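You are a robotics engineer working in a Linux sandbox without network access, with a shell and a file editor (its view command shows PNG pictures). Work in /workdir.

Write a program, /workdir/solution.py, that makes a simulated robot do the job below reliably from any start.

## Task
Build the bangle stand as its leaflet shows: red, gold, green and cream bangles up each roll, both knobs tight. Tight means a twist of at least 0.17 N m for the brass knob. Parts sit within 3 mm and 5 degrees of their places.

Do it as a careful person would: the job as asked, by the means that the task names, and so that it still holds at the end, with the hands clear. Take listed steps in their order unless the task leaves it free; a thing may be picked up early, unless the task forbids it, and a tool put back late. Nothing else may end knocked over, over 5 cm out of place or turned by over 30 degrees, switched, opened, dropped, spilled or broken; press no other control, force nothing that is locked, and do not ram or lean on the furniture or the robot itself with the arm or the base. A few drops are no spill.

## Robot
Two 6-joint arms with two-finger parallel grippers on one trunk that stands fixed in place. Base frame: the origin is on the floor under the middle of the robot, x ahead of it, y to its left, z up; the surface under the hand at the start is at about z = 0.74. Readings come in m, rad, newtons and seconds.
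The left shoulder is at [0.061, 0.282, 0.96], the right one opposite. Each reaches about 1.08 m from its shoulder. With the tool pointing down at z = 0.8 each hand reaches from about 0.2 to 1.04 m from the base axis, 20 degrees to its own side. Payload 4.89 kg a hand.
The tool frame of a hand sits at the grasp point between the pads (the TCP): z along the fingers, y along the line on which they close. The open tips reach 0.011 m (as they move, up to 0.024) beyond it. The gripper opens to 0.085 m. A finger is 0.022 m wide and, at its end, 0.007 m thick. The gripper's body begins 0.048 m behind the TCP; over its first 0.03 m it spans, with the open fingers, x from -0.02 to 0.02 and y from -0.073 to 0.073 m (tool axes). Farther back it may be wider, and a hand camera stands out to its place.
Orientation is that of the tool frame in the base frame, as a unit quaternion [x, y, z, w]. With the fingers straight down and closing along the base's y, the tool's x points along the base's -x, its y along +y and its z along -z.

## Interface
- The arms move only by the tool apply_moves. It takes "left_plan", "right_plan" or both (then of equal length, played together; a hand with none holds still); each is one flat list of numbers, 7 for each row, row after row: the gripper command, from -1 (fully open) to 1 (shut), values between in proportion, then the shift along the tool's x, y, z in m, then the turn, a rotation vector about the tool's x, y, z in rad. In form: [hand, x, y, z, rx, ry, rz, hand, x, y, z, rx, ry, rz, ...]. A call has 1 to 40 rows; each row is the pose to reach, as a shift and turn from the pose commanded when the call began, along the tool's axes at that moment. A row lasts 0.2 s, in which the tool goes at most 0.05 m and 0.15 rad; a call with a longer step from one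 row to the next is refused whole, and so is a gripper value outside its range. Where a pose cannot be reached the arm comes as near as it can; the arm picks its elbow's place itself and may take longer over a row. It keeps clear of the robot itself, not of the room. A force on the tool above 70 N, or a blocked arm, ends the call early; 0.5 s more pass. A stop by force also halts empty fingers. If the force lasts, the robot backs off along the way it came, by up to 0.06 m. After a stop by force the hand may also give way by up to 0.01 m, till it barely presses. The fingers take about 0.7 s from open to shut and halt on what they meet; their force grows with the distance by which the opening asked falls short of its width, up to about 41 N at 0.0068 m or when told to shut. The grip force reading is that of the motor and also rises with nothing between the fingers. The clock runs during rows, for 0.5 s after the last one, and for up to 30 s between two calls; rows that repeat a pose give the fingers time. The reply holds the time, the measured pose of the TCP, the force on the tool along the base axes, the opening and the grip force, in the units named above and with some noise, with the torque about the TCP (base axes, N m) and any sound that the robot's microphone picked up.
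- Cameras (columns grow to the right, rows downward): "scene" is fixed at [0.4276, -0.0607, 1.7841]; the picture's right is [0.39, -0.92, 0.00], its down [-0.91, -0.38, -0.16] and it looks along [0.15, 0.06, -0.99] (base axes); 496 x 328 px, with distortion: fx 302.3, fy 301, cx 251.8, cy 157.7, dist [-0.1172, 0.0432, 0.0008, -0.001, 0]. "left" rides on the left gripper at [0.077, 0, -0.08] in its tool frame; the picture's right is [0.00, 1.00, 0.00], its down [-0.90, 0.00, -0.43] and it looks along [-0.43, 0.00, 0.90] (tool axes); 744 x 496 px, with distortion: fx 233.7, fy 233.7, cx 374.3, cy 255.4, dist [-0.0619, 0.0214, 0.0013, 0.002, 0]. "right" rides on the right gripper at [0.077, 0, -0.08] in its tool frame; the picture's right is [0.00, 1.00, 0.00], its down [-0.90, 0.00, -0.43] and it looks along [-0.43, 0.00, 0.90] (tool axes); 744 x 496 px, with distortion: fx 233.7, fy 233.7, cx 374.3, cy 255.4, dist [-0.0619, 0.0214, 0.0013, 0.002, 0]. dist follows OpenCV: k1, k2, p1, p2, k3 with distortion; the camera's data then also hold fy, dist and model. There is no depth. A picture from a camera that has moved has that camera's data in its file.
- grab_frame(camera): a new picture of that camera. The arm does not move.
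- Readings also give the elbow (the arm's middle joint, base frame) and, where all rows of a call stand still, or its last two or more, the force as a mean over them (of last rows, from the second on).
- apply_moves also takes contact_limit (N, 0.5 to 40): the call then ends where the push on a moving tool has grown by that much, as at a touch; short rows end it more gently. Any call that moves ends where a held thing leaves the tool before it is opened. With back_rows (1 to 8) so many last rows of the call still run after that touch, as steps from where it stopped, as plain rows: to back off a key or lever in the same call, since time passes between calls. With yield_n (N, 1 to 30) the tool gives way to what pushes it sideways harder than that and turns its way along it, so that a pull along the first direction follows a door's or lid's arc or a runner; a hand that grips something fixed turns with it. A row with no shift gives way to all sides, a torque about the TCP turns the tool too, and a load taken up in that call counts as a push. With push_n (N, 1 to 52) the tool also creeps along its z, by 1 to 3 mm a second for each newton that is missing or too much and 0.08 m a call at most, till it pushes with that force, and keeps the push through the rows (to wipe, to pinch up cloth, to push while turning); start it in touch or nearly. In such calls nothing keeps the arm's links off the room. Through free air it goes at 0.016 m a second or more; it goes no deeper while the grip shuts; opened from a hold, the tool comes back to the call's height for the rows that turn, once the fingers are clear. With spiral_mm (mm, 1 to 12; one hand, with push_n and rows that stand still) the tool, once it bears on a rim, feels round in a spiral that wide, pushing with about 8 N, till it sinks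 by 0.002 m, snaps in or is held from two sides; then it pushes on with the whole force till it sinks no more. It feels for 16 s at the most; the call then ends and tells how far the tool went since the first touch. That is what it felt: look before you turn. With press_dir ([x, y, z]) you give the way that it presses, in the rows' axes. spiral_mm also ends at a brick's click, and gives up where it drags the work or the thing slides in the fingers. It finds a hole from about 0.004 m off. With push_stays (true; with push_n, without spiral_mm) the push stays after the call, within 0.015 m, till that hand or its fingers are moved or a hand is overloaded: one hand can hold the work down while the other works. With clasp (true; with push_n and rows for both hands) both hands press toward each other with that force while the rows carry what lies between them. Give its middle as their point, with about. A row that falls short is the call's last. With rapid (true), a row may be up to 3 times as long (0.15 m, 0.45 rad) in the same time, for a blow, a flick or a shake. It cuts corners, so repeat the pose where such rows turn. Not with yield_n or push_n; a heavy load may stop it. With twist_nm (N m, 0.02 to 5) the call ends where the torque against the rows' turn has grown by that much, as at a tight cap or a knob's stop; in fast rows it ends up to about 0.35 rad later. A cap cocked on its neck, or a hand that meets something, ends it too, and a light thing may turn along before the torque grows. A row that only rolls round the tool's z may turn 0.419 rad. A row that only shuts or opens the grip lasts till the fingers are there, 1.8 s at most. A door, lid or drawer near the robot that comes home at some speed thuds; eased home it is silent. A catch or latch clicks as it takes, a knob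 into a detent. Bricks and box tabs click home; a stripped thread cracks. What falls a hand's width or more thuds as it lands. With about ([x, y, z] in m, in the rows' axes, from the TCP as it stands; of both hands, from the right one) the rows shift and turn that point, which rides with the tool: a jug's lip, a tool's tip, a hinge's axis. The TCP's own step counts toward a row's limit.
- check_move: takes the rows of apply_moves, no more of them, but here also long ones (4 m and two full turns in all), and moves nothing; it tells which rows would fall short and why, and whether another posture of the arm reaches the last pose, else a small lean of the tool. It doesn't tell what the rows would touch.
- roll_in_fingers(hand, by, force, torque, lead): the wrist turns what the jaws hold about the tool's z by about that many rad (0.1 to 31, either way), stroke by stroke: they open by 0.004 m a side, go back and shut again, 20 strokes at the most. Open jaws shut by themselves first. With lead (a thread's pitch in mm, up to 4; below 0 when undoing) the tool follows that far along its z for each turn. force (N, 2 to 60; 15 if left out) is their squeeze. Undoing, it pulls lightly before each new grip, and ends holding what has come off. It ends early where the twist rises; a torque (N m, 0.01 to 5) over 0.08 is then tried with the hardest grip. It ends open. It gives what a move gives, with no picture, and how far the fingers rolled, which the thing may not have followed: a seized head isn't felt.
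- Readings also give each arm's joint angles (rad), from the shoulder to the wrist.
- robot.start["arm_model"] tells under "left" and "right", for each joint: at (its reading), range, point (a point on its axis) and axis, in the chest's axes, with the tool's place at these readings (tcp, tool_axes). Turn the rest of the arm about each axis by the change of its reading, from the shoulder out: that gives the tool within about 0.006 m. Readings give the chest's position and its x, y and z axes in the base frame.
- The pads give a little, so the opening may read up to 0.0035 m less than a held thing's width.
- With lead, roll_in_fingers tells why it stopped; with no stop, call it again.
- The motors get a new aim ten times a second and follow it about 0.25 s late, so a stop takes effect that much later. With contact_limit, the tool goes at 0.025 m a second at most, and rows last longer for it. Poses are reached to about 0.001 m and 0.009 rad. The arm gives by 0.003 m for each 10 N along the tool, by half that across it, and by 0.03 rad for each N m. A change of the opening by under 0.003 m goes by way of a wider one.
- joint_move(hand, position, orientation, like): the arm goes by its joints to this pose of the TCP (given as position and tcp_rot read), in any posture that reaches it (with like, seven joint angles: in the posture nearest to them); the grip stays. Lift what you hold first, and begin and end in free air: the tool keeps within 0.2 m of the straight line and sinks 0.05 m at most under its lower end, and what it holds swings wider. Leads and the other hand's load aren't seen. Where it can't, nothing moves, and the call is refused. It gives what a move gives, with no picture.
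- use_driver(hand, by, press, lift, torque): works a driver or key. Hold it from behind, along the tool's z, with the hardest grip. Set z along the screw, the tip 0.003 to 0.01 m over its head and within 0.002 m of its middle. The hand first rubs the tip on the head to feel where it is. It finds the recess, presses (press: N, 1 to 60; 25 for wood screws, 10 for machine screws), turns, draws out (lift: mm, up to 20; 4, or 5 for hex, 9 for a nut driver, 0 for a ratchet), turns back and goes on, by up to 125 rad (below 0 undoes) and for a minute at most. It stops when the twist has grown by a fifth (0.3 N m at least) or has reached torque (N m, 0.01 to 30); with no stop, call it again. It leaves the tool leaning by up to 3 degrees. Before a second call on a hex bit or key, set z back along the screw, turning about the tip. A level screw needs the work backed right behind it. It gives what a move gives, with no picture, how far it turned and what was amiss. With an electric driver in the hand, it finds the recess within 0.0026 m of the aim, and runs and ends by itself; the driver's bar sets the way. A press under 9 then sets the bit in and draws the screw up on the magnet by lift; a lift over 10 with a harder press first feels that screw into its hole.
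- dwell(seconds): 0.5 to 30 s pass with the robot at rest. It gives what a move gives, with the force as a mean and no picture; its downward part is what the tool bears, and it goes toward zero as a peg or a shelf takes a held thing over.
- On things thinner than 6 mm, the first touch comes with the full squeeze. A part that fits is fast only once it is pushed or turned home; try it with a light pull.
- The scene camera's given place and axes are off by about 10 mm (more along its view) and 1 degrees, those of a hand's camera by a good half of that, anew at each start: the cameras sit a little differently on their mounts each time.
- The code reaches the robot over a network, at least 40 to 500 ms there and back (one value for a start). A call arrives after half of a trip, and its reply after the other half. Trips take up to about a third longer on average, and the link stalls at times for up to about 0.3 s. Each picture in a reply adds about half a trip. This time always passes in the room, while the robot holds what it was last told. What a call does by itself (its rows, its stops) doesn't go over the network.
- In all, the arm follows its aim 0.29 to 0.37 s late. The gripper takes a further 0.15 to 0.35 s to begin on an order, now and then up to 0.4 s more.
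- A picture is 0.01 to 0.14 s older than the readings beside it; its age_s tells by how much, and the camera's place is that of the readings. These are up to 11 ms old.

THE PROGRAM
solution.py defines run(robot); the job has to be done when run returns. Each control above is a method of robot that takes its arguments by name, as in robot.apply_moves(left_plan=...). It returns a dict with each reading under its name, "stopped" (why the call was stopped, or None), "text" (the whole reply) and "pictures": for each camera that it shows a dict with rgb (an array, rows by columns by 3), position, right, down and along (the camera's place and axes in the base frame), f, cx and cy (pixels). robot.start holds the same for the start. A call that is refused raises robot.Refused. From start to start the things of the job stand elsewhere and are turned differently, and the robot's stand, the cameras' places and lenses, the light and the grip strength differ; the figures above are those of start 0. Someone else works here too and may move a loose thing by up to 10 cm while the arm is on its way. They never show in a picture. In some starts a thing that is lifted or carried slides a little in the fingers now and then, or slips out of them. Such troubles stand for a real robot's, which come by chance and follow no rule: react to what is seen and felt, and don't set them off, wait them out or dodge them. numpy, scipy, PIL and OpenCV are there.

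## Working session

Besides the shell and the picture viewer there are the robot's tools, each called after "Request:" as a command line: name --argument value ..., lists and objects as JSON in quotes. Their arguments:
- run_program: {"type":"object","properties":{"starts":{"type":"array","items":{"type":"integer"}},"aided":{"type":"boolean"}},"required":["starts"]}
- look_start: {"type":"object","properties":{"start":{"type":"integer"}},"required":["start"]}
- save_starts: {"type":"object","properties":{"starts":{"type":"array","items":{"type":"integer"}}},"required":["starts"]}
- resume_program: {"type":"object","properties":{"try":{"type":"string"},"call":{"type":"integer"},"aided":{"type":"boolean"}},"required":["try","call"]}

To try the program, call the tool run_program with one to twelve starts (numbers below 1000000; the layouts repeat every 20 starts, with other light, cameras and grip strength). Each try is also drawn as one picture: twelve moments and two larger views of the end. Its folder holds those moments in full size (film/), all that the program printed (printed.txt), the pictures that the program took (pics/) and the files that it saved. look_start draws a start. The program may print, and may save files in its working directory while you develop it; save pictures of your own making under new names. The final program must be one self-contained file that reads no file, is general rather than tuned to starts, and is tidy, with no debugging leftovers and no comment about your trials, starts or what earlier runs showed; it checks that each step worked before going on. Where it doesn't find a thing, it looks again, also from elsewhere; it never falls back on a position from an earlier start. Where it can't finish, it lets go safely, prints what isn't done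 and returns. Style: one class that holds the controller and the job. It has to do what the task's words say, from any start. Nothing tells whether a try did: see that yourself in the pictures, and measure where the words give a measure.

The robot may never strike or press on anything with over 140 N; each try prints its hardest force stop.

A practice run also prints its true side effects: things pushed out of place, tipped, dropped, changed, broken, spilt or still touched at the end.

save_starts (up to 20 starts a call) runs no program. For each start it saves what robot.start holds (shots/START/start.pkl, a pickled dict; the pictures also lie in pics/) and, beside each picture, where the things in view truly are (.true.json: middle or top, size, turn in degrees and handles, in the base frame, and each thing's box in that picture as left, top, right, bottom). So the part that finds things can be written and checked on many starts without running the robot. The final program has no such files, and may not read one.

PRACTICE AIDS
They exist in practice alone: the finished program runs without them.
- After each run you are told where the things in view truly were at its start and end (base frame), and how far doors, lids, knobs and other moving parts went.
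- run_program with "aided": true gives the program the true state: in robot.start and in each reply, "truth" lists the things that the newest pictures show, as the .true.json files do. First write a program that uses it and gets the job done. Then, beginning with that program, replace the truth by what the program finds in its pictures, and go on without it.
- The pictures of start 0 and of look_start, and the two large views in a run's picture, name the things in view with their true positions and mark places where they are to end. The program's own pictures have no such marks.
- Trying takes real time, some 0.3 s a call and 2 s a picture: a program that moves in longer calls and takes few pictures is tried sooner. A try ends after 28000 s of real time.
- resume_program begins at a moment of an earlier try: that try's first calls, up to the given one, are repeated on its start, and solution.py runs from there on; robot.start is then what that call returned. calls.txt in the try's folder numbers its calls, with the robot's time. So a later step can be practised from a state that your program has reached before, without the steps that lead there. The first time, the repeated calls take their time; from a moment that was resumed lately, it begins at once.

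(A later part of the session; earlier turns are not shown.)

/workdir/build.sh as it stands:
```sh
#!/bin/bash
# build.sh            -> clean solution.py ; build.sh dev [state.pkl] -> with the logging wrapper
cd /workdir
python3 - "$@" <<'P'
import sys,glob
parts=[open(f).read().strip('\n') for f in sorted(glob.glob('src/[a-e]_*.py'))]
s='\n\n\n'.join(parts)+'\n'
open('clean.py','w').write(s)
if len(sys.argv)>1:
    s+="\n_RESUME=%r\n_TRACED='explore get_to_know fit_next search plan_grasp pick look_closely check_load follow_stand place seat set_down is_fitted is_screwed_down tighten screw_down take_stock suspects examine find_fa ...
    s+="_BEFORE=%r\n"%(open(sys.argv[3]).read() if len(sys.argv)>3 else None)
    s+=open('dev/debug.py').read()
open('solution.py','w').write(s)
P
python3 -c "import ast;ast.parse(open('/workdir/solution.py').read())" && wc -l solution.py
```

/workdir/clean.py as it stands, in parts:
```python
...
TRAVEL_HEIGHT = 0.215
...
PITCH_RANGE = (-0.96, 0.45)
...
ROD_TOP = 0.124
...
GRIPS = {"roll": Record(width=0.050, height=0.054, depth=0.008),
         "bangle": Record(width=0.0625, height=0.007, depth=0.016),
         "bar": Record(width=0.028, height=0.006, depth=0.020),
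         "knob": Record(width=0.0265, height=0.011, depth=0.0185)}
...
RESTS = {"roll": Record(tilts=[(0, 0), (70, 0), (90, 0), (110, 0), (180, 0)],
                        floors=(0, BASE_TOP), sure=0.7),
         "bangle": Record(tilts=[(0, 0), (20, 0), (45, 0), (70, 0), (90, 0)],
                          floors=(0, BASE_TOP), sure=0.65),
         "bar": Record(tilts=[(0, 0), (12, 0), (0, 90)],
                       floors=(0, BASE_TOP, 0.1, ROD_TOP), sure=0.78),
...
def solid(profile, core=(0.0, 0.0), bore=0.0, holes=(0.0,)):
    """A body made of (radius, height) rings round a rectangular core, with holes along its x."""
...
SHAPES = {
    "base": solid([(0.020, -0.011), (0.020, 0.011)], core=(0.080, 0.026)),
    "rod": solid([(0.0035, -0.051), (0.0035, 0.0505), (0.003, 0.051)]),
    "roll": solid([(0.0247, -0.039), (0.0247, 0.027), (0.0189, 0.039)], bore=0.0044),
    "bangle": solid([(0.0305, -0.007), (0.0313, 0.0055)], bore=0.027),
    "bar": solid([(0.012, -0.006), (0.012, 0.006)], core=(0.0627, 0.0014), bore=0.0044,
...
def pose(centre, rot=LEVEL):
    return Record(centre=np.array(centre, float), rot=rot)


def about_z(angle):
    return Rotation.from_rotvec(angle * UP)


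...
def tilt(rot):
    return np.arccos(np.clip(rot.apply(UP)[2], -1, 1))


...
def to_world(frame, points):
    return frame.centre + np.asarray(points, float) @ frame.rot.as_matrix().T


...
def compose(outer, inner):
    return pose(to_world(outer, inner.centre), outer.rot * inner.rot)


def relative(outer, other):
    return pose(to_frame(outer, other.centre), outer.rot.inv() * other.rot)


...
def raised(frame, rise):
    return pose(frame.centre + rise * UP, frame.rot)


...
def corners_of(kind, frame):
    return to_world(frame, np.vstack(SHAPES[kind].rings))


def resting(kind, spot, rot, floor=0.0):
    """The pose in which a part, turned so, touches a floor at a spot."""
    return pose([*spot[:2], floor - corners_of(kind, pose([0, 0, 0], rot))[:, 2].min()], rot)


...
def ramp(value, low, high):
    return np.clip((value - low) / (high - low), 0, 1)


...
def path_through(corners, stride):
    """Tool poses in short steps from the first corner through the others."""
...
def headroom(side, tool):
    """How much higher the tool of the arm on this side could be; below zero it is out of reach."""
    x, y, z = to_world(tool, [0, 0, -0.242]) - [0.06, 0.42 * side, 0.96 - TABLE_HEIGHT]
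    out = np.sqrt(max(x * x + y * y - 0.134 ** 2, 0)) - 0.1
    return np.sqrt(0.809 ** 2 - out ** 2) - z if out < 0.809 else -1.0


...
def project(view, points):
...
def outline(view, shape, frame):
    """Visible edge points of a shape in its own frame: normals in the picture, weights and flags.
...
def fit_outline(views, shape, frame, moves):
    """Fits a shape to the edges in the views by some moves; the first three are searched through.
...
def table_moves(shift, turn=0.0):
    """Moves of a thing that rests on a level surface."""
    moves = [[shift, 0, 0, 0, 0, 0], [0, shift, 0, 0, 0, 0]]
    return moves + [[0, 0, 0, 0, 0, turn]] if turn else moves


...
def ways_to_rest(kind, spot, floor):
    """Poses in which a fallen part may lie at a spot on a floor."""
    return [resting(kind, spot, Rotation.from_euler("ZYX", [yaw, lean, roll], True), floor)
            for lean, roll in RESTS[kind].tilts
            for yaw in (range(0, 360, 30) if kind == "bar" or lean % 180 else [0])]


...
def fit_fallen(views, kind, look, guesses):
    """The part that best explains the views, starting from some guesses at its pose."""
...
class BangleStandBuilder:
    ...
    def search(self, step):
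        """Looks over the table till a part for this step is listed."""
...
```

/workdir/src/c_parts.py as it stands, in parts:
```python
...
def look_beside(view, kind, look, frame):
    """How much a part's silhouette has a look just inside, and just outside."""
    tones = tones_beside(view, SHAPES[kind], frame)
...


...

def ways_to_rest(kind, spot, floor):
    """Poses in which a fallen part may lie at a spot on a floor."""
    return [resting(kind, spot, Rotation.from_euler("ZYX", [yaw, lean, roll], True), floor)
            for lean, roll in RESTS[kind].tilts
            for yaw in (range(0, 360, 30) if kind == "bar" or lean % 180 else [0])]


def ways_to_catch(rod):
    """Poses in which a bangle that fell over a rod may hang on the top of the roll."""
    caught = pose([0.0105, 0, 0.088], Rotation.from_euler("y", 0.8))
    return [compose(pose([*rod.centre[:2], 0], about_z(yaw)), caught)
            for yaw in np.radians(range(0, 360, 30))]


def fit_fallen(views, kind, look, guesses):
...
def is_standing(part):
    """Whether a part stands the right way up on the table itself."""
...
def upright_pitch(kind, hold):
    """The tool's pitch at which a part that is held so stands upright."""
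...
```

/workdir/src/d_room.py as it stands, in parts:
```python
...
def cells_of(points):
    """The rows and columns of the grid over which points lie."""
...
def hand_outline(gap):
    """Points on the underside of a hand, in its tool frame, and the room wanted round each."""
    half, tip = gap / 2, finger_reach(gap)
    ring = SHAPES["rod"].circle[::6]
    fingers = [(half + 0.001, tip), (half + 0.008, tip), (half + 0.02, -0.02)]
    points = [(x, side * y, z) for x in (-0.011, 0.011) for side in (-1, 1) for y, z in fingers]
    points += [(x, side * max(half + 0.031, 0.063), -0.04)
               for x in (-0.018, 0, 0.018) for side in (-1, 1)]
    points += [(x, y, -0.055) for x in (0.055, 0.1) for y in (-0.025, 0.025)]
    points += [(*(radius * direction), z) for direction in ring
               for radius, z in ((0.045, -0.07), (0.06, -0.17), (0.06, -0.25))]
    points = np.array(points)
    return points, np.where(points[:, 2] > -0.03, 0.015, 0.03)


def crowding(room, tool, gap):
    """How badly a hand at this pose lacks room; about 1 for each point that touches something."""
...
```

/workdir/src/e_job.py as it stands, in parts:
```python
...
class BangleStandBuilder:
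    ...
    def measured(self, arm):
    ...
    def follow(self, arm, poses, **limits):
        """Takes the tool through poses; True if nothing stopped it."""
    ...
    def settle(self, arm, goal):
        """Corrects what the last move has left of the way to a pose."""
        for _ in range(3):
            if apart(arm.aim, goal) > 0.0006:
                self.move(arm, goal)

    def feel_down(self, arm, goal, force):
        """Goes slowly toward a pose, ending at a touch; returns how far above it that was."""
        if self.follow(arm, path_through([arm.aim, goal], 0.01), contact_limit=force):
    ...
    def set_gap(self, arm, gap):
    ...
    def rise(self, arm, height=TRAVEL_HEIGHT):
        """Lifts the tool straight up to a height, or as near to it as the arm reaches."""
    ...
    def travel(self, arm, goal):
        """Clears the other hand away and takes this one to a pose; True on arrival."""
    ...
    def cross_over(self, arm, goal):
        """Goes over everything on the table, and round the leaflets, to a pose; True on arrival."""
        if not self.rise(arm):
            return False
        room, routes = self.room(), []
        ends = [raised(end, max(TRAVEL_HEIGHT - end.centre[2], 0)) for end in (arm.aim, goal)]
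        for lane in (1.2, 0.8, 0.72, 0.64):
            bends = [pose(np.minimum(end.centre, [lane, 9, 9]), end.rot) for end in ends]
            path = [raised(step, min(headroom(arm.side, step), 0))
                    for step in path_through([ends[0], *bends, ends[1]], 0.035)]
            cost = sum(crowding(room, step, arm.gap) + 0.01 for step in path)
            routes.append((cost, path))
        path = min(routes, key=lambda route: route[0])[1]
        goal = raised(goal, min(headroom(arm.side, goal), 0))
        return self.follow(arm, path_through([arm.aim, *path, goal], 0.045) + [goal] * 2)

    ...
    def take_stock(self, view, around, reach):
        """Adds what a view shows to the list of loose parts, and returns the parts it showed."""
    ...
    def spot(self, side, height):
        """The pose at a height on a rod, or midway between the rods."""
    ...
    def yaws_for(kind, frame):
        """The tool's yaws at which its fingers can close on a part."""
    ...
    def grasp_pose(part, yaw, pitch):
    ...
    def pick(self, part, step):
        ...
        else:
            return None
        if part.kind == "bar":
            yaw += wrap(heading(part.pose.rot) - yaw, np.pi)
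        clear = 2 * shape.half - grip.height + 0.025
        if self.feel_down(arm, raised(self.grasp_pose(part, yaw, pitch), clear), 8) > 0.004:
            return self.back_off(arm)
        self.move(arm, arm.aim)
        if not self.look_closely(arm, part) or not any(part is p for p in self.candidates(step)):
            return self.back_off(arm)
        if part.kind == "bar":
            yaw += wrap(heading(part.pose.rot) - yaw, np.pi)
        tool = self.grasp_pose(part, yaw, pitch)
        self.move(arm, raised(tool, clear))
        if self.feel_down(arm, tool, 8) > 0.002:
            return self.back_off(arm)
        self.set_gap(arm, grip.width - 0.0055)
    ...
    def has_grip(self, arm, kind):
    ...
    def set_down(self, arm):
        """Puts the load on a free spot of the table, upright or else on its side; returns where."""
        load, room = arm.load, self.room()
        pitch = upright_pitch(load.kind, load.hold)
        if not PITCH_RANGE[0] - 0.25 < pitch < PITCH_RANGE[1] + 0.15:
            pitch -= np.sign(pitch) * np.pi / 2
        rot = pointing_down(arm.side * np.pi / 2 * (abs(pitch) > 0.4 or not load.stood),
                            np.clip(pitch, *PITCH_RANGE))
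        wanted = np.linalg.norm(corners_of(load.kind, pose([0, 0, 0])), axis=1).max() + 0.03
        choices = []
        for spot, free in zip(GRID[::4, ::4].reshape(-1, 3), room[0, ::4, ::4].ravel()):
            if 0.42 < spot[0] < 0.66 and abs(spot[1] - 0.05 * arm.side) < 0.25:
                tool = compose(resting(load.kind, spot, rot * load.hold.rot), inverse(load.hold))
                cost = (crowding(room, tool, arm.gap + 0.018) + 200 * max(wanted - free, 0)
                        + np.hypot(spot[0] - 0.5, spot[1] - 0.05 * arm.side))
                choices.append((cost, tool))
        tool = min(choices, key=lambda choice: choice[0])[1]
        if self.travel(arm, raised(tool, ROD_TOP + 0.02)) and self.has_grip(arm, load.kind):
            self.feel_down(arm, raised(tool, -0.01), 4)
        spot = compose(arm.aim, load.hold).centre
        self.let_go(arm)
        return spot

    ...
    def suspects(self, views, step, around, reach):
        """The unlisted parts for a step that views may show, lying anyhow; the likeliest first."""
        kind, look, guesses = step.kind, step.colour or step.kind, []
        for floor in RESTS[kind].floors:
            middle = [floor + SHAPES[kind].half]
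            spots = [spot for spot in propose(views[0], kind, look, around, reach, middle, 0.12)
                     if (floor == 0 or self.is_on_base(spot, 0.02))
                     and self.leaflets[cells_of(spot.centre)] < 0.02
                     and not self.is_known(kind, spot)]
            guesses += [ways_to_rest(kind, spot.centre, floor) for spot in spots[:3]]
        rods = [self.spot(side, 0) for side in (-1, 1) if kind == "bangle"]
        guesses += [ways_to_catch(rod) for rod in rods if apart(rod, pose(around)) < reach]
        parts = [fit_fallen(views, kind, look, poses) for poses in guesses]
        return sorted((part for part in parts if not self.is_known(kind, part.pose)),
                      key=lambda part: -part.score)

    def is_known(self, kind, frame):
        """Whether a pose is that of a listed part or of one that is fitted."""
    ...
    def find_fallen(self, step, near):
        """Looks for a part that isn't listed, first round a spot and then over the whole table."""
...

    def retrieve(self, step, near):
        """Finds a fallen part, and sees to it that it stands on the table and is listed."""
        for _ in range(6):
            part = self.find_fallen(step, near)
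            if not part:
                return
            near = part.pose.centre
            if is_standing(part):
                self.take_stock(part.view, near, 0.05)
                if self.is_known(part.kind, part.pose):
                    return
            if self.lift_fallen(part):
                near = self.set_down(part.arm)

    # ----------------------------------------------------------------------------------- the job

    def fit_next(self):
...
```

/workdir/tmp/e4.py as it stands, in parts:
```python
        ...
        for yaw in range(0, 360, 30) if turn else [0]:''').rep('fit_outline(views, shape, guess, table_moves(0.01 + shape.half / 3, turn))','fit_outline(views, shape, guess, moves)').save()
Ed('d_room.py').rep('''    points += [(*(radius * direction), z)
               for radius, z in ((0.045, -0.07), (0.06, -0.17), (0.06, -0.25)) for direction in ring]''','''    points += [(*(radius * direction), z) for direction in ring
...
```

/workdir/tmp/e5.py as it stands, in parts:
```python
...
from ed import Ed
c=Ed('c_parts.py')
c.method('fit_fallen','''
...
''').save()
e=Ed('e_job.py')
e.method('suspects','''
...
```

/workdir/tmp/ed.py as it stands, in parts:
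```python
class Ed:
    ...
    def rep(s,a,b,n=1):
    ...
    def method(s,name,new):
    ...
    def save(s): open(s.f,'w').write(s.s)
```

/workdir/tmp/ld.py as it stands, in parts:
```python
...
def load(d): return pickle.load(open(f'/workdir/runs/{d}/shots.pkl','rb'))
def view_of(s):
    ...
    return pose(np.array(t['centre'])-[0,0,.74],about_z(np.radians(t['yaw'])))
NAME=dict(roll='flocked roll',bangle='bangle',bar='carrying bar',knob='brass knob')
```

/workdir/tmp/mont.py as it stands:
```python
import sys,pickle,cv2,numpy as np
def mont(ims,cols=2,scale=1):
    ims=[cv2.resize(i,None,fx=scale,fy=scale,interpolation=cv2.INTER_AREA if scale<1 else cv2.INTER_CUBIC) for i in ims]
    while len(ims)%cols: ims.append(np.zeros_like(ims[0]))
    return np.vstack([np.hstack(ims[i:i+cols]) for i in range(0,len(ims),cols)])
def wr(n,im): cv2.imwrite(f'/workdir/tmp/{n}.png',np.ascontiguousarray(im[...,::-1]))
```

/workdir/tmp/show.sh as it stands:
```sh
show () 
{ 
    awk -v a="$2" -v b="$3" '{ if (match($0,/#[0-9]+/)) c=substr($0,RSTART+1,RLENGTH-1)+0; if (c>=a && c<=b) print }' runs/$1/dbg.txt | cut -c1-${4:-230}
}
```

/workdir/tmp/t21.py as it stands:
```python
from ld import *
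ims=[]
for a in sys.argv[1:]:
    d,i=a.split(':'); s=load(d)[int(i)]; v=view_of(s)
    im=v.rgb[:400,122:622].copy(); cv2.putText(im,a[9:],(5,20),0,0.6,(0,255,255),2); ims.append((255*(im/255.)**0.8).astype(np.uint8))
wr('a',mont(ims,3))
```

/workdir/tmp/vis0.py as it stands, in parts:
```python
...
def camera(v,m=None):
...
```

```bash
cd /workdir; source tmp/show.sh; show 032_start41 73 80 250 | grep -E "apply|lift_fallen"; show 032_start41 199 210 250 | grep -E "apply|lift_fallen"; echo; show 032_start42 1043 1048 420 | grep -E "apply|lift_fallen"; echo; show 032_start42 740 751 200 | grep -E "fallen \{|picture"; cd tmp; python3 t21.py 032_start41:27 032_start41:58 032_start42:257 032_start42:188 032_start43:92 032_start43:309
```

```text
    > lift_fallen {kind=roll pose=P(726.0 13.3 25.6|-95.9 74.9 89.2) score=0.9435 arm=left view=view}
      #74 t=163.4 apply l n=2  p=[715.7, -15.8, 178.4] F=[-0.8, 0.0, -0.3] T=[0.02, 0.02, 0.0] gap=0.0664 0.0  
      #75 t=165.0 apply l n=4  p=[715.0, -17.8, 215.9] F=[0.4, 0.1, 0.5] T=[0.02, 0.02, 0.02] gap=0.0664 0.0  
      #76 t=168.1 apply l n=11  p=[725.4, 13.5, 214.4] F=[-0.8, -0.9, -0.4] T=[-0.01, 0.01, -0.03] gap=0.0664 0.0  
      #77 t=174.2 apply l n=14 {'contact_limit': 8} p=[725.7, 14.4, 82.6] F=[0.3, 0.3, -0.5] T=[0.02, -0.03, -0.03] gap=0.0664 0.0  
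      #78 t=175.6 apply l n=3  p=[725.7, 13.4, 82.7] F=[0.1, -0.1, 0.3] T=[-0.01, -0.01, 0.01] gap=0.0664 0.1  
      #79 t=178.6 apply l n=5 {'contact_limit': 8} p=[725.4, 13.2, 41.2] F=[0.3, 0.2, 1.4] T=[-0.02, 0.15, 0.01] gap=0.0664 0.1 stopped in row 5 (left hand): the force on the tool changed by as much as was asked; the commanded pose now lies on the ro
      #80 t=181.1 apply l n=8  p=[725.0, 12.5, 214.0] F=[1.1, -0.8, 0.2] T=[0.02, -0.01, 0.02] gap=0.0664 0.0  
    < lift_fallen = False
    > lift_fallen {kind=roll pose=P(726.0 13.1 25.3|-96.6 68.8 -90.0) score=0.9439 arm=left view=view}
      #200 t=499.1 apply l n=2  p=[713.7, -15.5, 179.3] F=[-0.2, 0.6, 0.3] T=[0.0, -0.02, 0.0] gap=0.0665 0.1  
      #201 t=500.7 apply l n=4  p=[713.7, -15.0, 215.9] F=[-0.1, 0.7, 0.0] T=[0.04, 0.01, 0.0] gap=0.0665 0.0  
      #202 t=504.7 apply l n=15  p=[727.2, 12.5, 214.0] F=[0.8, -0.1, 0.0] T=[0.02, 0.02, 0.01] gap=0.0665 0.0  
      #203 t=510.7 apply l n=13 {'contact_limit': 8} p=[731.1, 14.3, 87.5] F=[0.2, 0.5, 0.5] T=[-0.03, 0.03, 0.0] gap=0.0665 0.0  
      #204 t=512.1 apply l n=3  p=[729.7, 12.3, 85.3] F=[0.6, -0.9, 0.3] T=[-0.01, -0.02, 0.0] gap=0.0665 0.1  
      #205 t=515.0 apply l n=5 {'contact_limit': 8} p=[730.2, 12.1, 34.5] F=[-0.4, -0.2, -0.1] T=[-0.01, 0.01, -0.01] gap=0.0665 0.0  
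      #206 t=516.6 apply l n=2  p=[730.2, 12.1, 34.5] F=[1.1, 0.1, 0.6] T=[0.02, 0.01, -0.03] gap=0.049 9.7  
    < lift_fallen = True
      #207 t=518.7 apply l n=8  p=[728.0, 11.1, 205.3] F=[-0.1, 1.0, -0.5] T=[0.03, 0.01, -0.04] gap=0.049 9.5  ['left hand out of reach, approached as far as the arm can: row 6 (row 6: joint 3 at its end (1 is at the shoulder); short by 0.011 m and 
      #208 t=520.6 apply l n=2  p=[728.1, 11.2, 204.9] F=[-0.2, -0.5, 0.1] T=[0.01, -0.03, -0.02] gap=0.0625 0.0  ['heard: thud']
      #209 t=522.2 apply l n=3  p=[727.2, 12.6, 214.8] F=[-0.1, 0.9, -0.2] T=[0.0, -0.03, -0.02] gap=0.0625 0.0  
      #210 t=524.6 apply l n=7  p=[739.5, 10.4, 279.7] F=[0.2, -0.3, 0.5] T=[0.02, 0.04, 0.01] gap=0.0625 0.0  

    > lift_fallen {kind=knob pose=P(271.0 -530.8 13.3|73.3 78.5 67.2) score=0.8408 arm=right view=view}
      #1044 t=2123.4 apply r n=2  p=[255.7, -562.6, 177.6] F=[1.1, 0.4, 0.2] T=[-0.01, 0.02, 0.03] gap=0.0423 0.1  
      #1045 t=2124.9 apply r n=4  p=[255.3, -563.1, 215.4] F=[-0.5, -0.4, -0.7] T=[0.03, -0.03, -0.01] gap=0.0423 0.0  
      #1046 t=2127.2 apply r n=13  p=[261.5, -542.6, 214.8] F=[-0.4, -0.3, -0.6] T=[0.02, -0.01, -0.02] gap=0.0423 0.0  ["right hand out of reach, approached as far as the arm can: row 8 (row 8: the arm would meet the robot's body; short by 0.002 m and 0.052 rad)"]
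      #1047 t=2128.0 apply r n=14 {'contact_limit': 8} p=[261.4, -542.6, 215.0] F=[-0.3, -0.2, 0.5] T=[-0.01, 0.01, -0.01] gap=0.0423 0.0  ["right hand out of reach, approached as far as the arm can: row 1 (row 1: the arm would meet the robot's body; short by 0.009 m and 0.017 rad)"]
      #1048 t=2128.9 apply r n=19 {'contact_limit': 8} p=[261.4, -542.6, 215.0] F=[0.9, 0.4, 0.6] T=[-0.03, 0.02, 0.01] gap=0.0423 0.1  ["right hand out of reach, approached as far as the arm can: row 1 (row 1: the arm would meet the robot's body; short by 0.009 m and 0.017 rad)"]
    < lift_fallen = False

      #743 picture 186
        . fallen {kind=knob pose=P(500.6 -170.9 11.0|-1.7 0.0 0.0) score=1}
        . fallen {kind=knob pose=P(659.7 -26.0 13.3|117.4 90.0 0.0) score=0.4853}
        . fallen {kind=knob pose=P(659.7 -26.0 13.3|117.4 90.0 0.0) score=0.4853}
        . fallen {kind=knob pose=P(644.6 -39.0 35.3|-3.4 90.0 0.0) score=0.4933}
        . fallen {kind=knob pose=P(646.1 -38.1 35.3|103.6 90.0 0.0) score=0.4717}
        . fallen {kind=knob pose=P(644.6 -38.9 35.3|-3.0 90.0 0.0) score=0.4941}
        #745 picture 187
        #748 picture 188
        #751 picture 189
          . fallen {kind=knob pose=P(501.7 -170.7 13.1|146.7 84.3 -84.4) score=0.949}
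    > lift_fallen {kind=knob pose=P(501.7 -170.7 13.1|146.7 84.3 -84.4) score=0.949 arm=right view=view}
```

View /workdir/tmp/a.png

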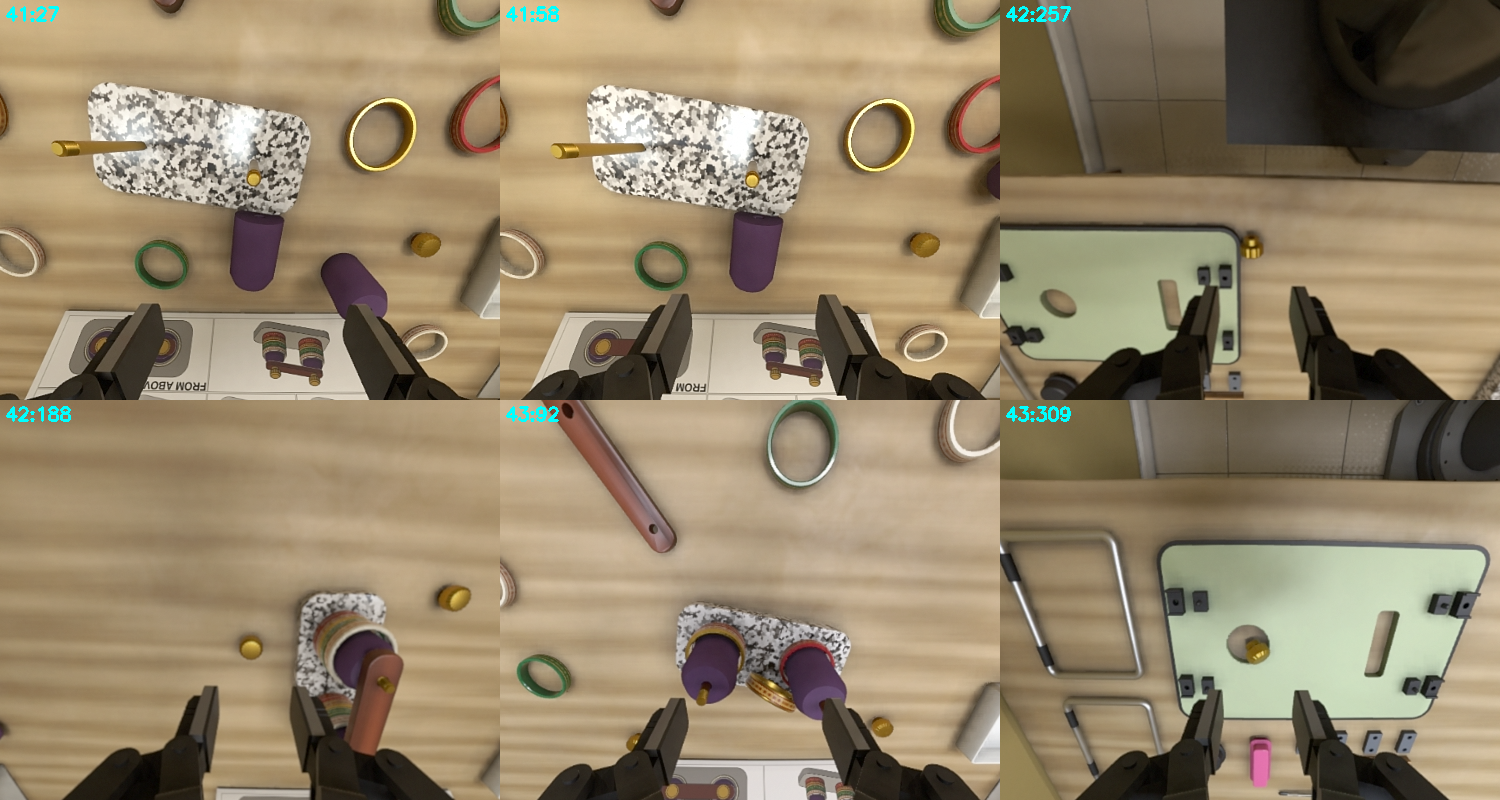

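```bash
cd /workdir/tmp; cat > t26.py <<'EOF'
from ld import *
d=sys.argv[1]; S=load(d); ims=[]
for a in sys.argv[2:]:
    i=int(a); s=S[i]; v=view_of(s)
    t=min([t for t in s['truth'] if t['name']=='brass knob' and t['centre'][2]<0.8],key=lambda t:np.linalg.norm(np.array(t['centre'])-[0,0,.74]-v.tool.centre))
    c=np.array(t['centre'])-[0,0,.74]; u=project(v,c[None])[0]; sc=v.lens[0]/np.linalg.norm(c-v.camera.centre); h=int(0.024*sc)
    k=360/(2*h); M=np.array([[k,0,180-k*u[0]],[0,k,180-k*u[1]]]); im=cv2.warpAffine(v.rgb,M,(360,360),flags=cv2.INTER_CUBIC)
    im=(255*(im/255.)**0.7).astype(np.uint8)
    fr=pose(c) if t['tilt']<5 else fit_fallen([v],'knob','knob',ways_to_rest('knob',c,0)).pose
    for p in project(v,to_world(fr,outline(v,SHAPES['knob'],fr)[0])): cv2.circle(im,tuple(np.int32((p-u)*k+180)),1,(0,255,255),-1)
    cv2.putText(im,f"{i} {t['tilt']} {t['size']}",(5,20),0,0.5,(0,255,255),1); ims.append(im)
wr('a',mont(ims,4))
EOF
python3 t26.py 032_start42 187 188 189 134 126 127 128 135
```

```text
(no output)
```

View /workdir/tmp/a.png

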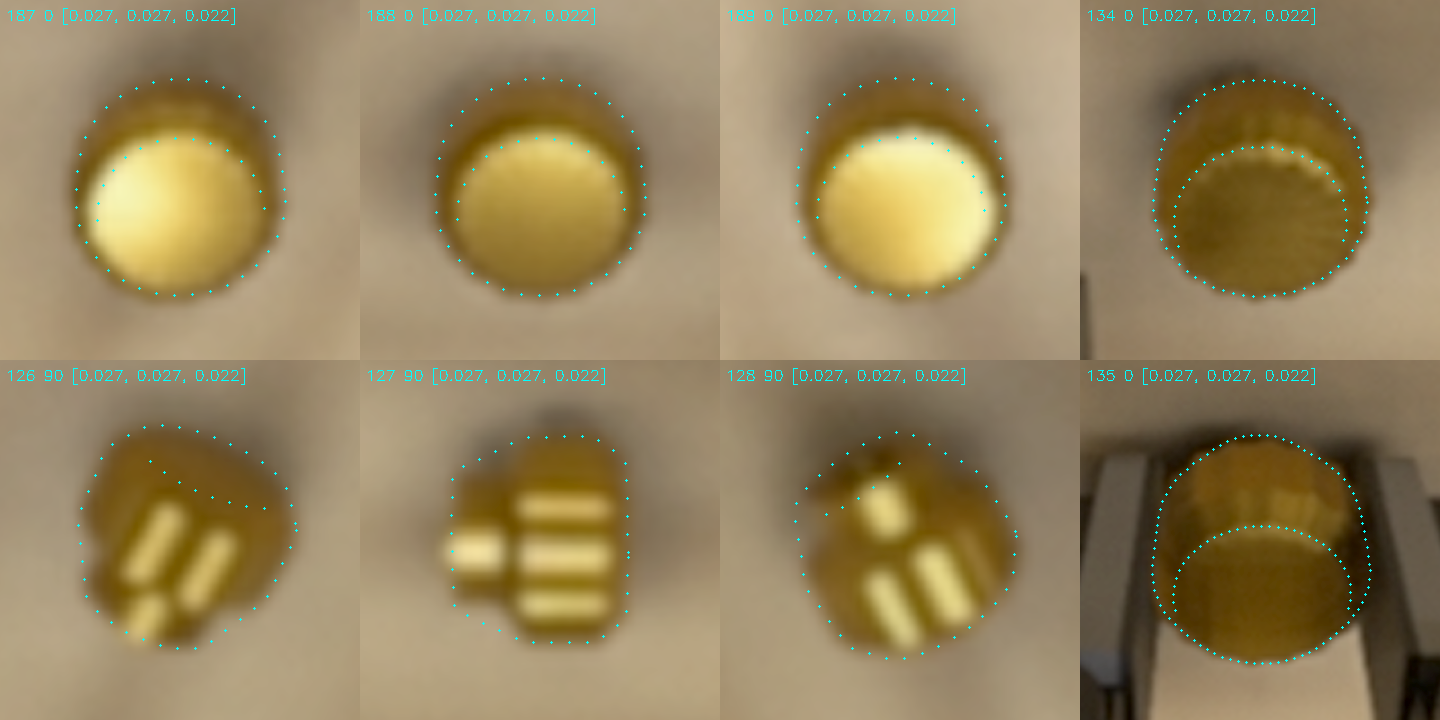

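```bash
cd /workdir/tmp; cat > t27.py <<'EOF'
from ld import *
import re
from multiprocessing import Pool
if len(sys.argv)>1: SHAPES['knob']=solid([(0.009, -0.011), (0.0133, -0.002), (0.0133, 0.0085), (float(sys.argv[1]), 0.011)])
def work(job):
    d,i,c=job; S=load(d); V=[view_of(S[j]) for j in (i-1,i-2,i)]
    t=min([t for t in S[i-1]['truth'] if t['name']=='brass knob'],key=lambda t:np.linalg.norm(np.array(t['centre'])-[0,0,.74]-c))
    G=ways_to_rest('knob',c,0); out=[]
    for g in (G[:1],G[1:-1],G[-1:]):
        p=fit_fallen(V,'knob','knob',g); out.append('%.2f(%3.0f z%.0f)'%(p.score,np.degrees(tilt(p.pose.rot)),p.pose.centre[2]*1e3))
    p=fit_fallen(V,'knob','knob',G)
    return t['tilt'],f"{d[9:]}:{i} true {t['tilt']:3d} "+' '.join(out)+' all %.2f %.0f'%(p.score,np.degrees(tilt(p.pose.rot)))
jobs=[]
for d in ['032_start42','032_start43','027_start16','027_start17','027_start18']:
    seen=[]
    for l in open(f'/workdir/runs/{d}/dbg.txt'):
        m=re.search(r'#\d+ picture (\d+)',l)
        if m: i=int(m.group(1))
        if 'EXAM knob' in l and 'true brass' in l:
            c=np.array(eval(re.search(r'\[[^]]*\]',l).group(0)))/1e3
            if abs(c[1])<0.5: jobs.append((d,i,c))
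with Pool(2) as p:
    for _,r in sorted(p.map(work,jobs)): print(r)
EOF
time python3 t27.py
```

```text
16:239 true   0 0.98(  2 z13) 0.96( 85 z13) 0.95(177 z18) all 0.98 2
16:250 true   0 1.00(  2 z13) 0.96( 87 z13) 0.96(177 z18) all 1.00 2
16:265 true   0 0.98(  2 z13) 0.95( 87 z13) 0.94(177 z18) all 0.98 2
16:276 true   0 0.98(  2 z13) 0.94( 90 z12) 0.95(177 z18) all 0.98 2
16:302 true   0 0.98(  2 z13) 0.96( 88 z13) 0.94(178 z18) all 0.98 2
17:107 true   0 1.00(  2 z12) 0.96( 86 z13) 0.95(177 z17) all 1.00 2
17:128 true   0 0.97(  2 z12) 0.97( 89 z13) 0.94(178 z17) all 0.97 89
42:132 true   0 0.97(  3 z13) 0.97( 90 z13) 0.92(177 z18) all 0.97 3
42:159 true   0 0.97(  4 z12) 0.96( 92 z13) 0.91(179 z17) all 0.97 4
42:189 true   0 0.95(  3 z13) 0.94( 89 z13) 0.90(178 z18) all 0.95 3
42:197 true   0 0.97(  3 z13) 0.94( 89 z13) 0.92(178 z18) all 0.97 3
42:229 true   0 0.99(  3 z12) 0.96( 89 z13) 0.93(177 z17) all 0.99 3
43:250 true   0 0.99(  3 z13) 0.96( 88 z13) 0.96(177 z18) all 0.99 3
43:286 true   0 1.00(  3 z13) 0.99( 89 z13) 0.95(178 z18) all 1.00 3
16:235 true  90 0.74(  3 z12) 0.91( 89 z14) 0.79(176 z17) all 0.91 89
16:261 true  90 0.69( 11 z12) 0.94( 93 z13) 0.75(170 z16) all 0.94 93
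16:294 true  90 0.75(  7 z12) 0.92( 89 z14) 0.81(176 z17) all 0.92 89
16:298 true  90 0.76(  8 z12) 0.93( 90 z14) 0.78(175 z16) all 0.93 90
17:103 true  90 0.77( 15 z11) 0.89( 88 z13) 0.82(175 z15) all 0.89 88
17:124 true  90 0.78( 13 z12) 0.93( 89 z14) 0.85(174 z16) all 0.93 89
17:99 true  90 0.77(  7 z11) 0.90( 86 z13) 0.79(179 z15) all 0.90 86
42:124 true  90 0.74( 12 z12) 0.83( 87 z14) 0.74(167 z15) all 0.83 87
42:128 true  90 0.74(  3 z11) 0.87( 88 z13) 0.72(168 z15) all 0.87 88
42:147 true  90 0.74( 15 z12) 0.88( 89 z14) 0.78(174 z16) all 0.88 89
42:151 true  90 0.70(  6 z11) 0.87( 90 z13) 0.71(169 z16) all 0.87 90
42:155 true  90 0.74( 16 z11) 0.87( 89 z13) 0.74(174 z16) all 0.87 89
42:185 true  90 0.76(  9 z12) 0.88( 92 z13) 0.79(171 z16) all 0.88 92
42:193 true  90 0.76(  7 z12) 0.91( 90 z14) 0.73(172 z15) all 0.91 90
42:217 true  90 0.73(  4 z12) 0.90( 90 z14) 0.71(171 z16) all 0.90 90
42:221 true  90 0.68( 12 z11) 0.89( 90 z13) 0.75(175 z15) all 0.89 90
42:225 true  90 0.72( 10 z11) 0.86( 88 z13) 0.76(175 z16) all 0.86 88
43:246 true  90 0.73( 10 z13) 0.89( 91 z14) 0.80(175 z17) all 0.89 91
43:278 true  90 0.68(  9 z11) 0.87( 84 z13) 0.70(178 z16) all 0.87 84
43:282 true  90 0.77(  1 z11) 0.89( 88 z13) 0.78(176 z16) all 0.89 88
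16:231 true 180 0.97(  4 z7) 0.99(104 z8) 0.99(178 z11) all 0.99 178
16:290 true 180 0.95(  3 z6) 0.98( 78 z9) 1.00(179 z11) all 1.00 179
17:120 true 180 0.97(  5 z6) 0.98( 77 z9) 0.98(178 z11) all 0.98 178
42:143 true 180 0.92(  2 z6) 0.95( 79 z9) 0.99(179 z11) all 0.99 179
42:213 true 180 0.95(  2 z6) 0.97( 80 z9) 1.00(179 z11) all 1.00 179
43:238 true 180 0.96(  5 z6) 0.97( 87 z8) 0.99(178 z11) all 0.99 178
43:242 true 180 0.94(  2 z6) 0.98( 79 z9) 1.00(179 z11) all 1.00 179
real	0m46.074s
user	1m21.020s
sys	0m3.868s
```

```bash
cd /workdir; source tmp/show.sh; show 032_start42 575 640 175 | grep -E "lift_fallen|set_down|contact_limit|EXAM|TRUE|n=2 "; python3 - <<'EOF'
import sys; sys.path.insert(0,'/workdir/tmp')
from ld import *
S=load('032_start42')
for i in (146,150,154,158):
    print(i,[(t['centre'],t['yaw'],t['tilt']) for t in S[i]['truth'] if t['name']=='brass knob'])
EOF
```

```text
        EXAM knob at [501.0, -173.0, 14.0] tilt 89 score 0.88 | true brass knob err [0.0, 0.0, 1.0] tilt 90
    > lift_fallen {kind=knob pose=P(501.1 -172.5 13.6|170.8 81.7 80.1) score=0.876 arm=right view=view}
      #576 t=1144.2 apply r n=2  p=[487.5, -204.2, 179.7] F=[-0.3, 0.0, 0.8] T=[0.02, 0.0, -0.03] gap=0.0429 0.0  
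      #579 t=1153.7 apply r n=14 {'contact_limit': 8} p=[501.4, -170.2, 81.8] F=[-0.5, -0.1, 0.4] T=[0.0, -0.01, -0.03] gap=0.0429 0.1  
      #580 t=1156.3 apply r n=5 {'contact_limit': 8} p=[500.1, -169.4, 33.0] F=[0.8, -0.8, 0.1] T=[-0.01, 0.01, 0.0] gap=0.0429 0.0  
      #581 t=1158.0 apply r n=2  p=[500.2, -169.4, 33.0] F=[0.0, -1.0, -0.1] T=[0.01, -0.01, -0.01] gap=0.0259 23.1  
    < lift_fallen = True
    > set_down right
      #585 t=1173.7 apply r n=16 {'contact_limit': 4} p=[441.6, 26.1, 33.0] F=[0.0, 0.3, 0.7] T=[-0.02, 0.0, -0.03] gap=0.0259 23.5 stopped in row 16 (right hand): the force o
      #586 t=1175.2 apply r n=2  p=[441.5, 26.1, 33.0] F=[0.3, -0.6, 0.1] T=[-0.03, -0.01, 0.0] gap=0.0387 0.1  
    < set_down = [0.441, 0.03, 0.014]
        EXAM knob at [442.0, 30.0, 13.0] tilt 89 score 0.87 | true brass knob err [1.0, 0.0, 0.0] tilt 90
    > lift_fallen {kind=knob pose=P(441.6 30.1 13.1|-42.7 88.4 50.7) score=0.8674 arm=left view=view}
      #600 t=1201.8 apply l n=2  p=[427.9, -0.6, 180.2] F=[0.6, -0.5, 0.7] T=[-0.03, 0.0, 0.04] gap=0.0428 0.1  
      #604 t=1215.3 apply l n=14 {'contact_limit': 8} p=[442.3, 25.2, 84.4] F=[0.3, 0.6, -0.2] T=[0.04, 0.01, 0.01] gap=0.0428 0.1  
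      #607 t=1220.4 apply l n=5 {'contact_limit': 8} p=[441.6, 24.7, 33.9] F=[0.5, -0.3, -0.6] T=[-0.03, -0.02, 0.02] gap=0.0428 0.0  
      #608 t=1222.1 apply l n=2  p=[441.6, 24.6, 33.8] F=[0.0, 0.3, 1.1] T=[0.0, 0.01, -0.01] gap=0.0262 23.1  
    < lift_fallen = True
    > set_down left
      #612 t=1237.9 apply l n=16 {'contact_limit': 4} p=[498.6, 94.2, 33.8] F=[0.5, -0.7, 1.1] T=[0.01, -0.02, 0.0] gap=0.0262 22.3 stopped in row 16 (left hand): the force on
      #613 t=1239.3 apply l n=2  p=[498.6, 94.1, 33.8] F=[-0.3, -0.2, -0.2] T=[0.0, 0.0, 0.02] gap=0.0388 0.2  
    < set_down = [0.499, 0.088, 0.013]
        EXAM knob at [498.0, 88.0, 13.0] tilt 88 score 0.86 | true brass knob err [0.0, -0.0, -0.0] tilt 90
    > lift_fallen {kind=knob pose=P(498.4 88.0 12.9|171.3 80.7 80.5) score=0.8589 arm=left view=view}
      #626 t=1261.9 apply l n=2  p=[482.0, 57.7, 180.4] F=[0.5, 0.1, 0.2] T=[-0.02, -0.01, -0.01] gap=0.0427 0.1  
      #630 t=1275.7 apply l n=14 {'contact_limit': 8} p=[497.1, 96.0, 84.5] F=[-0.8, -0.8, -0.7] T=[-0.01, 0.0, 0.02] gap=0.0427 0.1  
      #632 t=1279.5 apply l n=5 {'contact_limit': 8} p=[498.9, 97.1, 33.0] F=[0.3, 0.1, 0.1] T=[0.02, -0.01, 0.03] gap=0.0427 0.1  
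      #633 t=1281.5 apply l n=2  p=[499.0, 97.2, 33.1] F=[-1.1, -0.5, -0.1] T=[0.0, 0.0, -0.03] gap=0.026 23.1  
    < lift_fallen = True
    > set_down left
      #637 t=1299.5 apply l n=16 {'contact_limit': 4} p=[439.2, 66.7, 24.3] F=[0.0, -0.6, -0.3] T=[-0.01, 0.01, 0.04] gap=0.026 22.5 stopped in row 16 (left hand): the force o
      #638 t=1301.4 apply l n=2  p=[439.2, 66.7, 24.3] F=[0.9, 0.2, 0.0] T=[0.0, 0.02, 0.03] gap=0.0388 0.1  
    < set_down = [0.44, 0.049, 0.012]
146 [([0.5, 0.029, 0.751], -165.0, 0), ([0.501, -0.173, 0.753], -179.0, 90)]
150 [([0.5, 0.029, 0.751], -165.0, 0), ([0.441, 0.03, 0.753], 0.0, 90)]
154 [([0.5, 0.029, 0.751], -165.0, 0), ([0.498, 0.088, 0.753], -180.0, 90)]
158 [([0.5, 0.029, 0.751], -165.0, 0), ([0.439, 0.05, 0.751], -15.0, 0)]
```

```bash
cd /workdir; cat > tmp/e6.py <<'EOF'
import sys; sys.path.insert(0,'/workdir/tmp')
from ed import Ed
c=Ed('c_parts.py')
c.method('ways_to_rest','''
def ways_to_rest(kind, spot, floor):
    """For each tilt, the poses in which a fallen part may lie at a spot on a floor."""
    return [[resting(kind, spot, Rotation.from_euler("ZYX", [yaw, lean, roll], True), floor)
             for yaw in (range(0, 360, 30) if kind == "bar" or lean % 180 else [0])]
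            for lean, roll in RESTS[kind].tilts]
''')
c.method('ways_to_catch','''
def ways_to_catch(rod):
    """Likewise the poses in which a bangle that fell over a rod may hang on the top of the roll."""
    caught = pose([0.0105, 0, 0.088], Rotation.from_euler("y", 0.8))
    return [[compose(pose([*rod.centre[:2], 0], about_z(yaw)), caught)
             for yaw in np.radians(range(0, 360, 30))]]
''')
c.method('fit_fallen','''
def fit_fallen(views, kind, look, ways):
    """The part that best explains the views, starting from the ways in which it may have fallen."""
    shape, trials, parts = SHAPES[kind], [], []
    moves = table_moves(0.01 + shape.half / 3, 0.27)
    for guesses in ways:
        fits = [fit_outline(views, shape, guess, moves) for guess in guesses]
        trials += sorted(fits, key=lambda fit: -fit[1])[:2]
    for frame, support in trials:
        for _ in range(2 * (len(views) > 1)):
            frame, support = fit_outline(views, shape, frame, np.diag([0.004] * 3 + [0.2] * 3))
        inside, outside = np.mean([look_beside(view, kind, look, frame) for view in views], axis=0)
        above_table = ramp(corners_of(kind, frame)[:, 2].min(), -0.02, -0.002)
        score = support * ramp(inside - outside, 0, 0.4) * above_table
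        parts.append(Record(kind=kind, pose=frame, score=score))
    return max(parts, key=lambda part: part.score + 0.05 * is_standing(part))
''').save()
Ed('d_room.py').rep('for x in (0.055, 0.1) for y in (-0.025, 0.025)]','for x in (0.04, 0.07, 0.1) for y in (-0.025, 0, 0.025)]').save()
e=Ed('e_job.py')
e.rep('''        kind, look, guesses = step.kind, step.colour or step.kind, []''','''        kind, look, sites = step.kind, step.colour or step.kind, []''')
e.rep('guesses += [ways_to_rest(','sites += [ways_to_rest(').rep('guesses += [ways_to_catch(','sites += [ways_to_catch(').rep('fit_fallen(views, kind, look, poses) for poses in guesses]','fit_fallen(views, kind, look, ways) for ways in sites]')
e.rep('''        if not self.rise(arm):
            return False
        room, routes''','''        if not self.rise(arm) and self.reading["stopped"]:
            return False
        room, routes''')
e.rep('''                        + np.hypot(spot[0] - 0.5, spot[1] - 0.05 * arm.side))
''','''                        + np.hypot(spot[0] - 0.5, spot[1] - 0.05 * arm.side) - 4 * min(free, 0.12))
''')
e.rep('''        if self.travel(arm, raised(tool, ROD_TOP + 0.02)) and self.has_grip(arm, load.kind):
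            self.feel_down(arm, raised(tool, -0.01), 4)
''','''        for _ in range(3):
            if not self.has_grip(arm, load.kind) or self.travel(arm, raised(tool, ROD_TOP + 0.02)):
                break
        if self.has_grip(arm, load.kind):
            self.feel_down(arm, raised(arm.aim, tool.centre[2] - arm.aim.centre[2] - 0.01), 4)
''')
e.method('lift_fallen','''
    def plan_lift(self, part, room, tried):
        """The grasp of a part as it lies that has room and lets it best be turned upright."""
        plans = []
        for yaw in self.yaws_for(part.kind, part.pose):
            for pitch in np.linspace(-1, 1, 7) * PITCH_RANGE[1]:
                tool = self.grasp_pose(part, yaw, pitch)
                upright = upright_pitch(part.kind, relative(tool, part.pose))
                cost = (crowding(room, tool, GRIPS[part.kind].width + 0.016)
                        + 3 * abs(upright - np.clip(upright, *PITCH_RANGE))
                        + 3 * sum((tool.rot * rot.inv()).magnitude() < 0.2 for rot in tried)
                        + 0.5 * abs(pitch) + 0.05 * yaw ** 2)
                if headroom(part.arm.side, tool) > 0.05:
                    plans.append((cost, tool))
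        if not plans:
            raise RuntimeError(f"a {part.kind} lies out of reach")
        return min(plans, key=lambda plan: plan[0])[1]

    def lift_fallen(self, part, tried):
        """Grasps a part as it lies, or pushes a bar that is on its edge over; True if it is held."""
        arm, grip, room = part.arm, GRIPS[part.kind], self.room(without=part)
        on_edge = part.kind == "bar" and np.sin(tilt(part.pose.rot)) > 0.85
        tool = raised(self.plan_lift(part, room, tried), 0.007 * on_edge)
        tried.append(tool.rot)
        self.set_gap(arm, grip.width + 0.016)
        self.travel(arm, raised(tool, TRAVEL_HEIGHT - tool.centre[2]))
        if not self.feel_down(arm, raised(tool, 0.05), 8):
            self.settle(arm, raised(tool, 0.05))
        arrived = self.feel_down(arm, tool, 8) < 0.005
        if arrived and on_edge:
            aside = max((compose(tool, pose([0, y, 0])) for y in (-0.04, 0.04)),
                        key=lambda end: room[0][cells_of(end.centre)])
            self.follow(arm, path_through([arm.aim, aside], 0.01), contact_limit=8)
        elif arrived:
            hold = relative(arm.aim, part.pose)
            self.set_gap(arm, grip.width - 0.0055)
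            if self.has_grip(arm, part.kind):
                arm.load = Record(kind=part.kind, hold=hold, stood=False)
                return True
        self.set_gap(arm, grip.width + 0.016)
        self.rise(arm)
        return False
''')
e.method('retrieve','''
    def retrieve(self, step, near):
        """Finds a fallen part, and sees to it that it stands on the table and is listed."""
        tried = []
        for _ in range(8):
            part = self.find_fallen(step, near)
            if not part:
                return
            near = part.pose.centre
            if is_standing(part):
                self.take_stock(part.view, near, 0.05)
                if self.is_known(part.kind, part.pose):
                    return
            if self.lift_fallen(part, tried):
                near, tried = self.set_down(part.arm), []
''')
e.save()
EOF
python3 tmp/e6.py; ./build.sh; awk 'length>100 {print FILENAME":"FNR": "$0}' src/*.py; cd tmp; sed -i 's/for g in (G\[:1\],G\[1:-1\],G\[-1:\]):/for g in ():/' t27.py; python3 t27.py | awk '{print $3, $5, $6}' | sort -n | tr '\n' ';'; cat > t28.py <<'EOF'
from ld import *
d=sys.argv[1]; S=load(d); ims=[]
for i,s in enumerate(S):
    if s['tag'].startswith('look_closely'):
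        v=view_of(s); T=[t for t in s['truth'] if t['name']=='carrying bar' and np.linalg.norm(np.array(t['centre'])-[0,0,.74]-v.tool.centre)<0.07]
        if T: im=cv2.resize(v.rgb[60:400,250:500],None,fx=1.3,fy=1.3); cv2.putText(im,f"{i} tilt {T[0]['tilt']}",(5,20),0,0.6,(0,255,255),2); ims.append((255*(im/255.)**0.7).astype(np.uint8))
wr('a',mont(ims[:4],4))
EOF
python3 t28.py 032_start42
```

```text
1564 solution.py
src/e_job.py:665:         """Grasps a part as it lies, or pushes a bar that is on its edge over; True if it is held."""
0 0.95 3;0 0.97 2;0 0.97 3;0 0.97 3;0 0.97 4;0 0.98 2;0 0.98 2;0 0.98 2;0 0.98 2;0 0.99 3;0 0.99 3;0 1.00 2;0 1.00 2;0 1.00 3;90 0.83 87;90 0.85 88;90 0.86 88;90 0.87 84;90 0.87 88;90 0.87 90;90 0.88 89;90 0.88 92;90 0.89 88;90 0.89 88;90 0.89 90;90 0.89 91;90 0.90 86;90 0.90 89;90 0.90 90;90 0.90 90;90 0.92 89;90 0.93 89;90 0.93 90;90 0.94 93;180 0.98 178;180 0.99 178;180 0.99 178;180 0.99 179;180 1.00 179;180 1.00 179;180 1.00 179;
```

View /workdir/tmp/a.png

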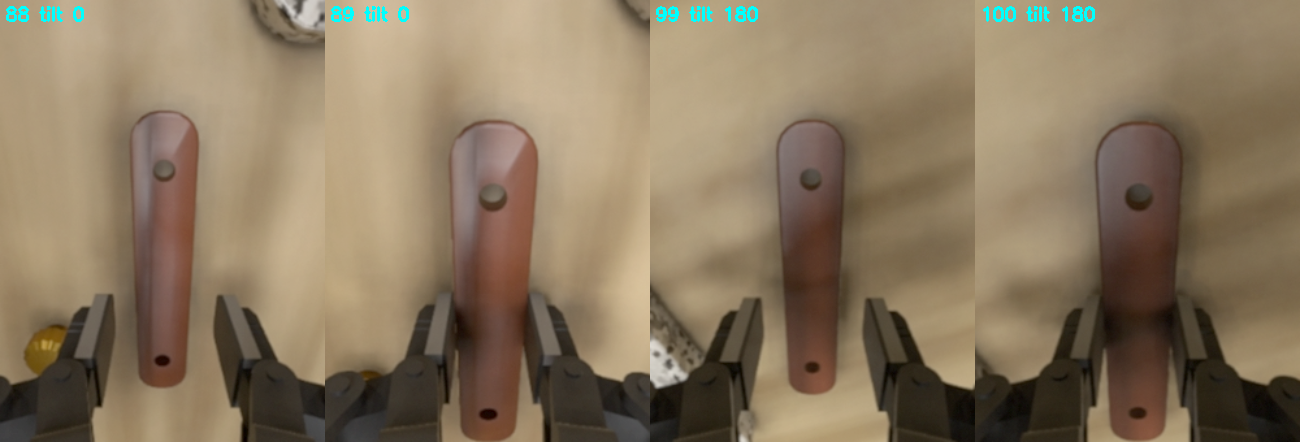

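```bash
cd /workdir; python3 - <<'EOF'
import sys; sys.path.insert(0,'/workdir/tmp')
from ed import Ed
Ed('e_job.py').rep('''"""Grasps a part as it lies, or pushes a bar that is on its edge over; True if it is held."""''','''"""Grasps a part as it lies, or tips over a bar that is on its edge; True if it is held."""''').save()
EOF
ls runs/032_start40/state_* runs/032_start41/state_00*; cat > dev/b3.py <<'EOF'
b.loose = [p for p in b.loose if p.kind != 'bar']
for arm in b.arms: arm.aim = b.measured(arm); arm.gap = min(0.085, round(b.reading[arm.name + '_finger_gap'], 3)); arm.parked = abs(arm.aim.centre[1]) > 0.43
b.to_do = b.to_do[:1]
b.retrieve(b.to_do[0], b.stand.centre)
EOF
./build.sh dev $(ls /workdir/runs/032_start40/state_03* | tail -1) dev/b3.py
```

```text
runs/032_start40/state_0039.pkl
runs/032_start40/state_0062.pkl
runs/032_start40/state_0083.pkl
runs/032_start40/state_0092.pkl
runs/032_start40/state_0094.pkl
runs/032_start40/state_0114.pkl
runs/032_start40/state_0136.pkl
runs/032_start40/state_0158.pkl
runs/032_start40/state_0216.pkl
runs/032_start40/state_0238.pkl
runs/032_start40/state_0262.pkl
runs/032_start40/state_0297.pkl
runs/032_start40/state_0320.pkl
runs/032_start40/state_0343.pkl
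runs/032_start40/state_0365.pkl
runs/032_start40/state_0502.pkl
runs/032_start40/state_end.pkl
runs/032_start41/state_0039.pkl
1678 solution.py
```

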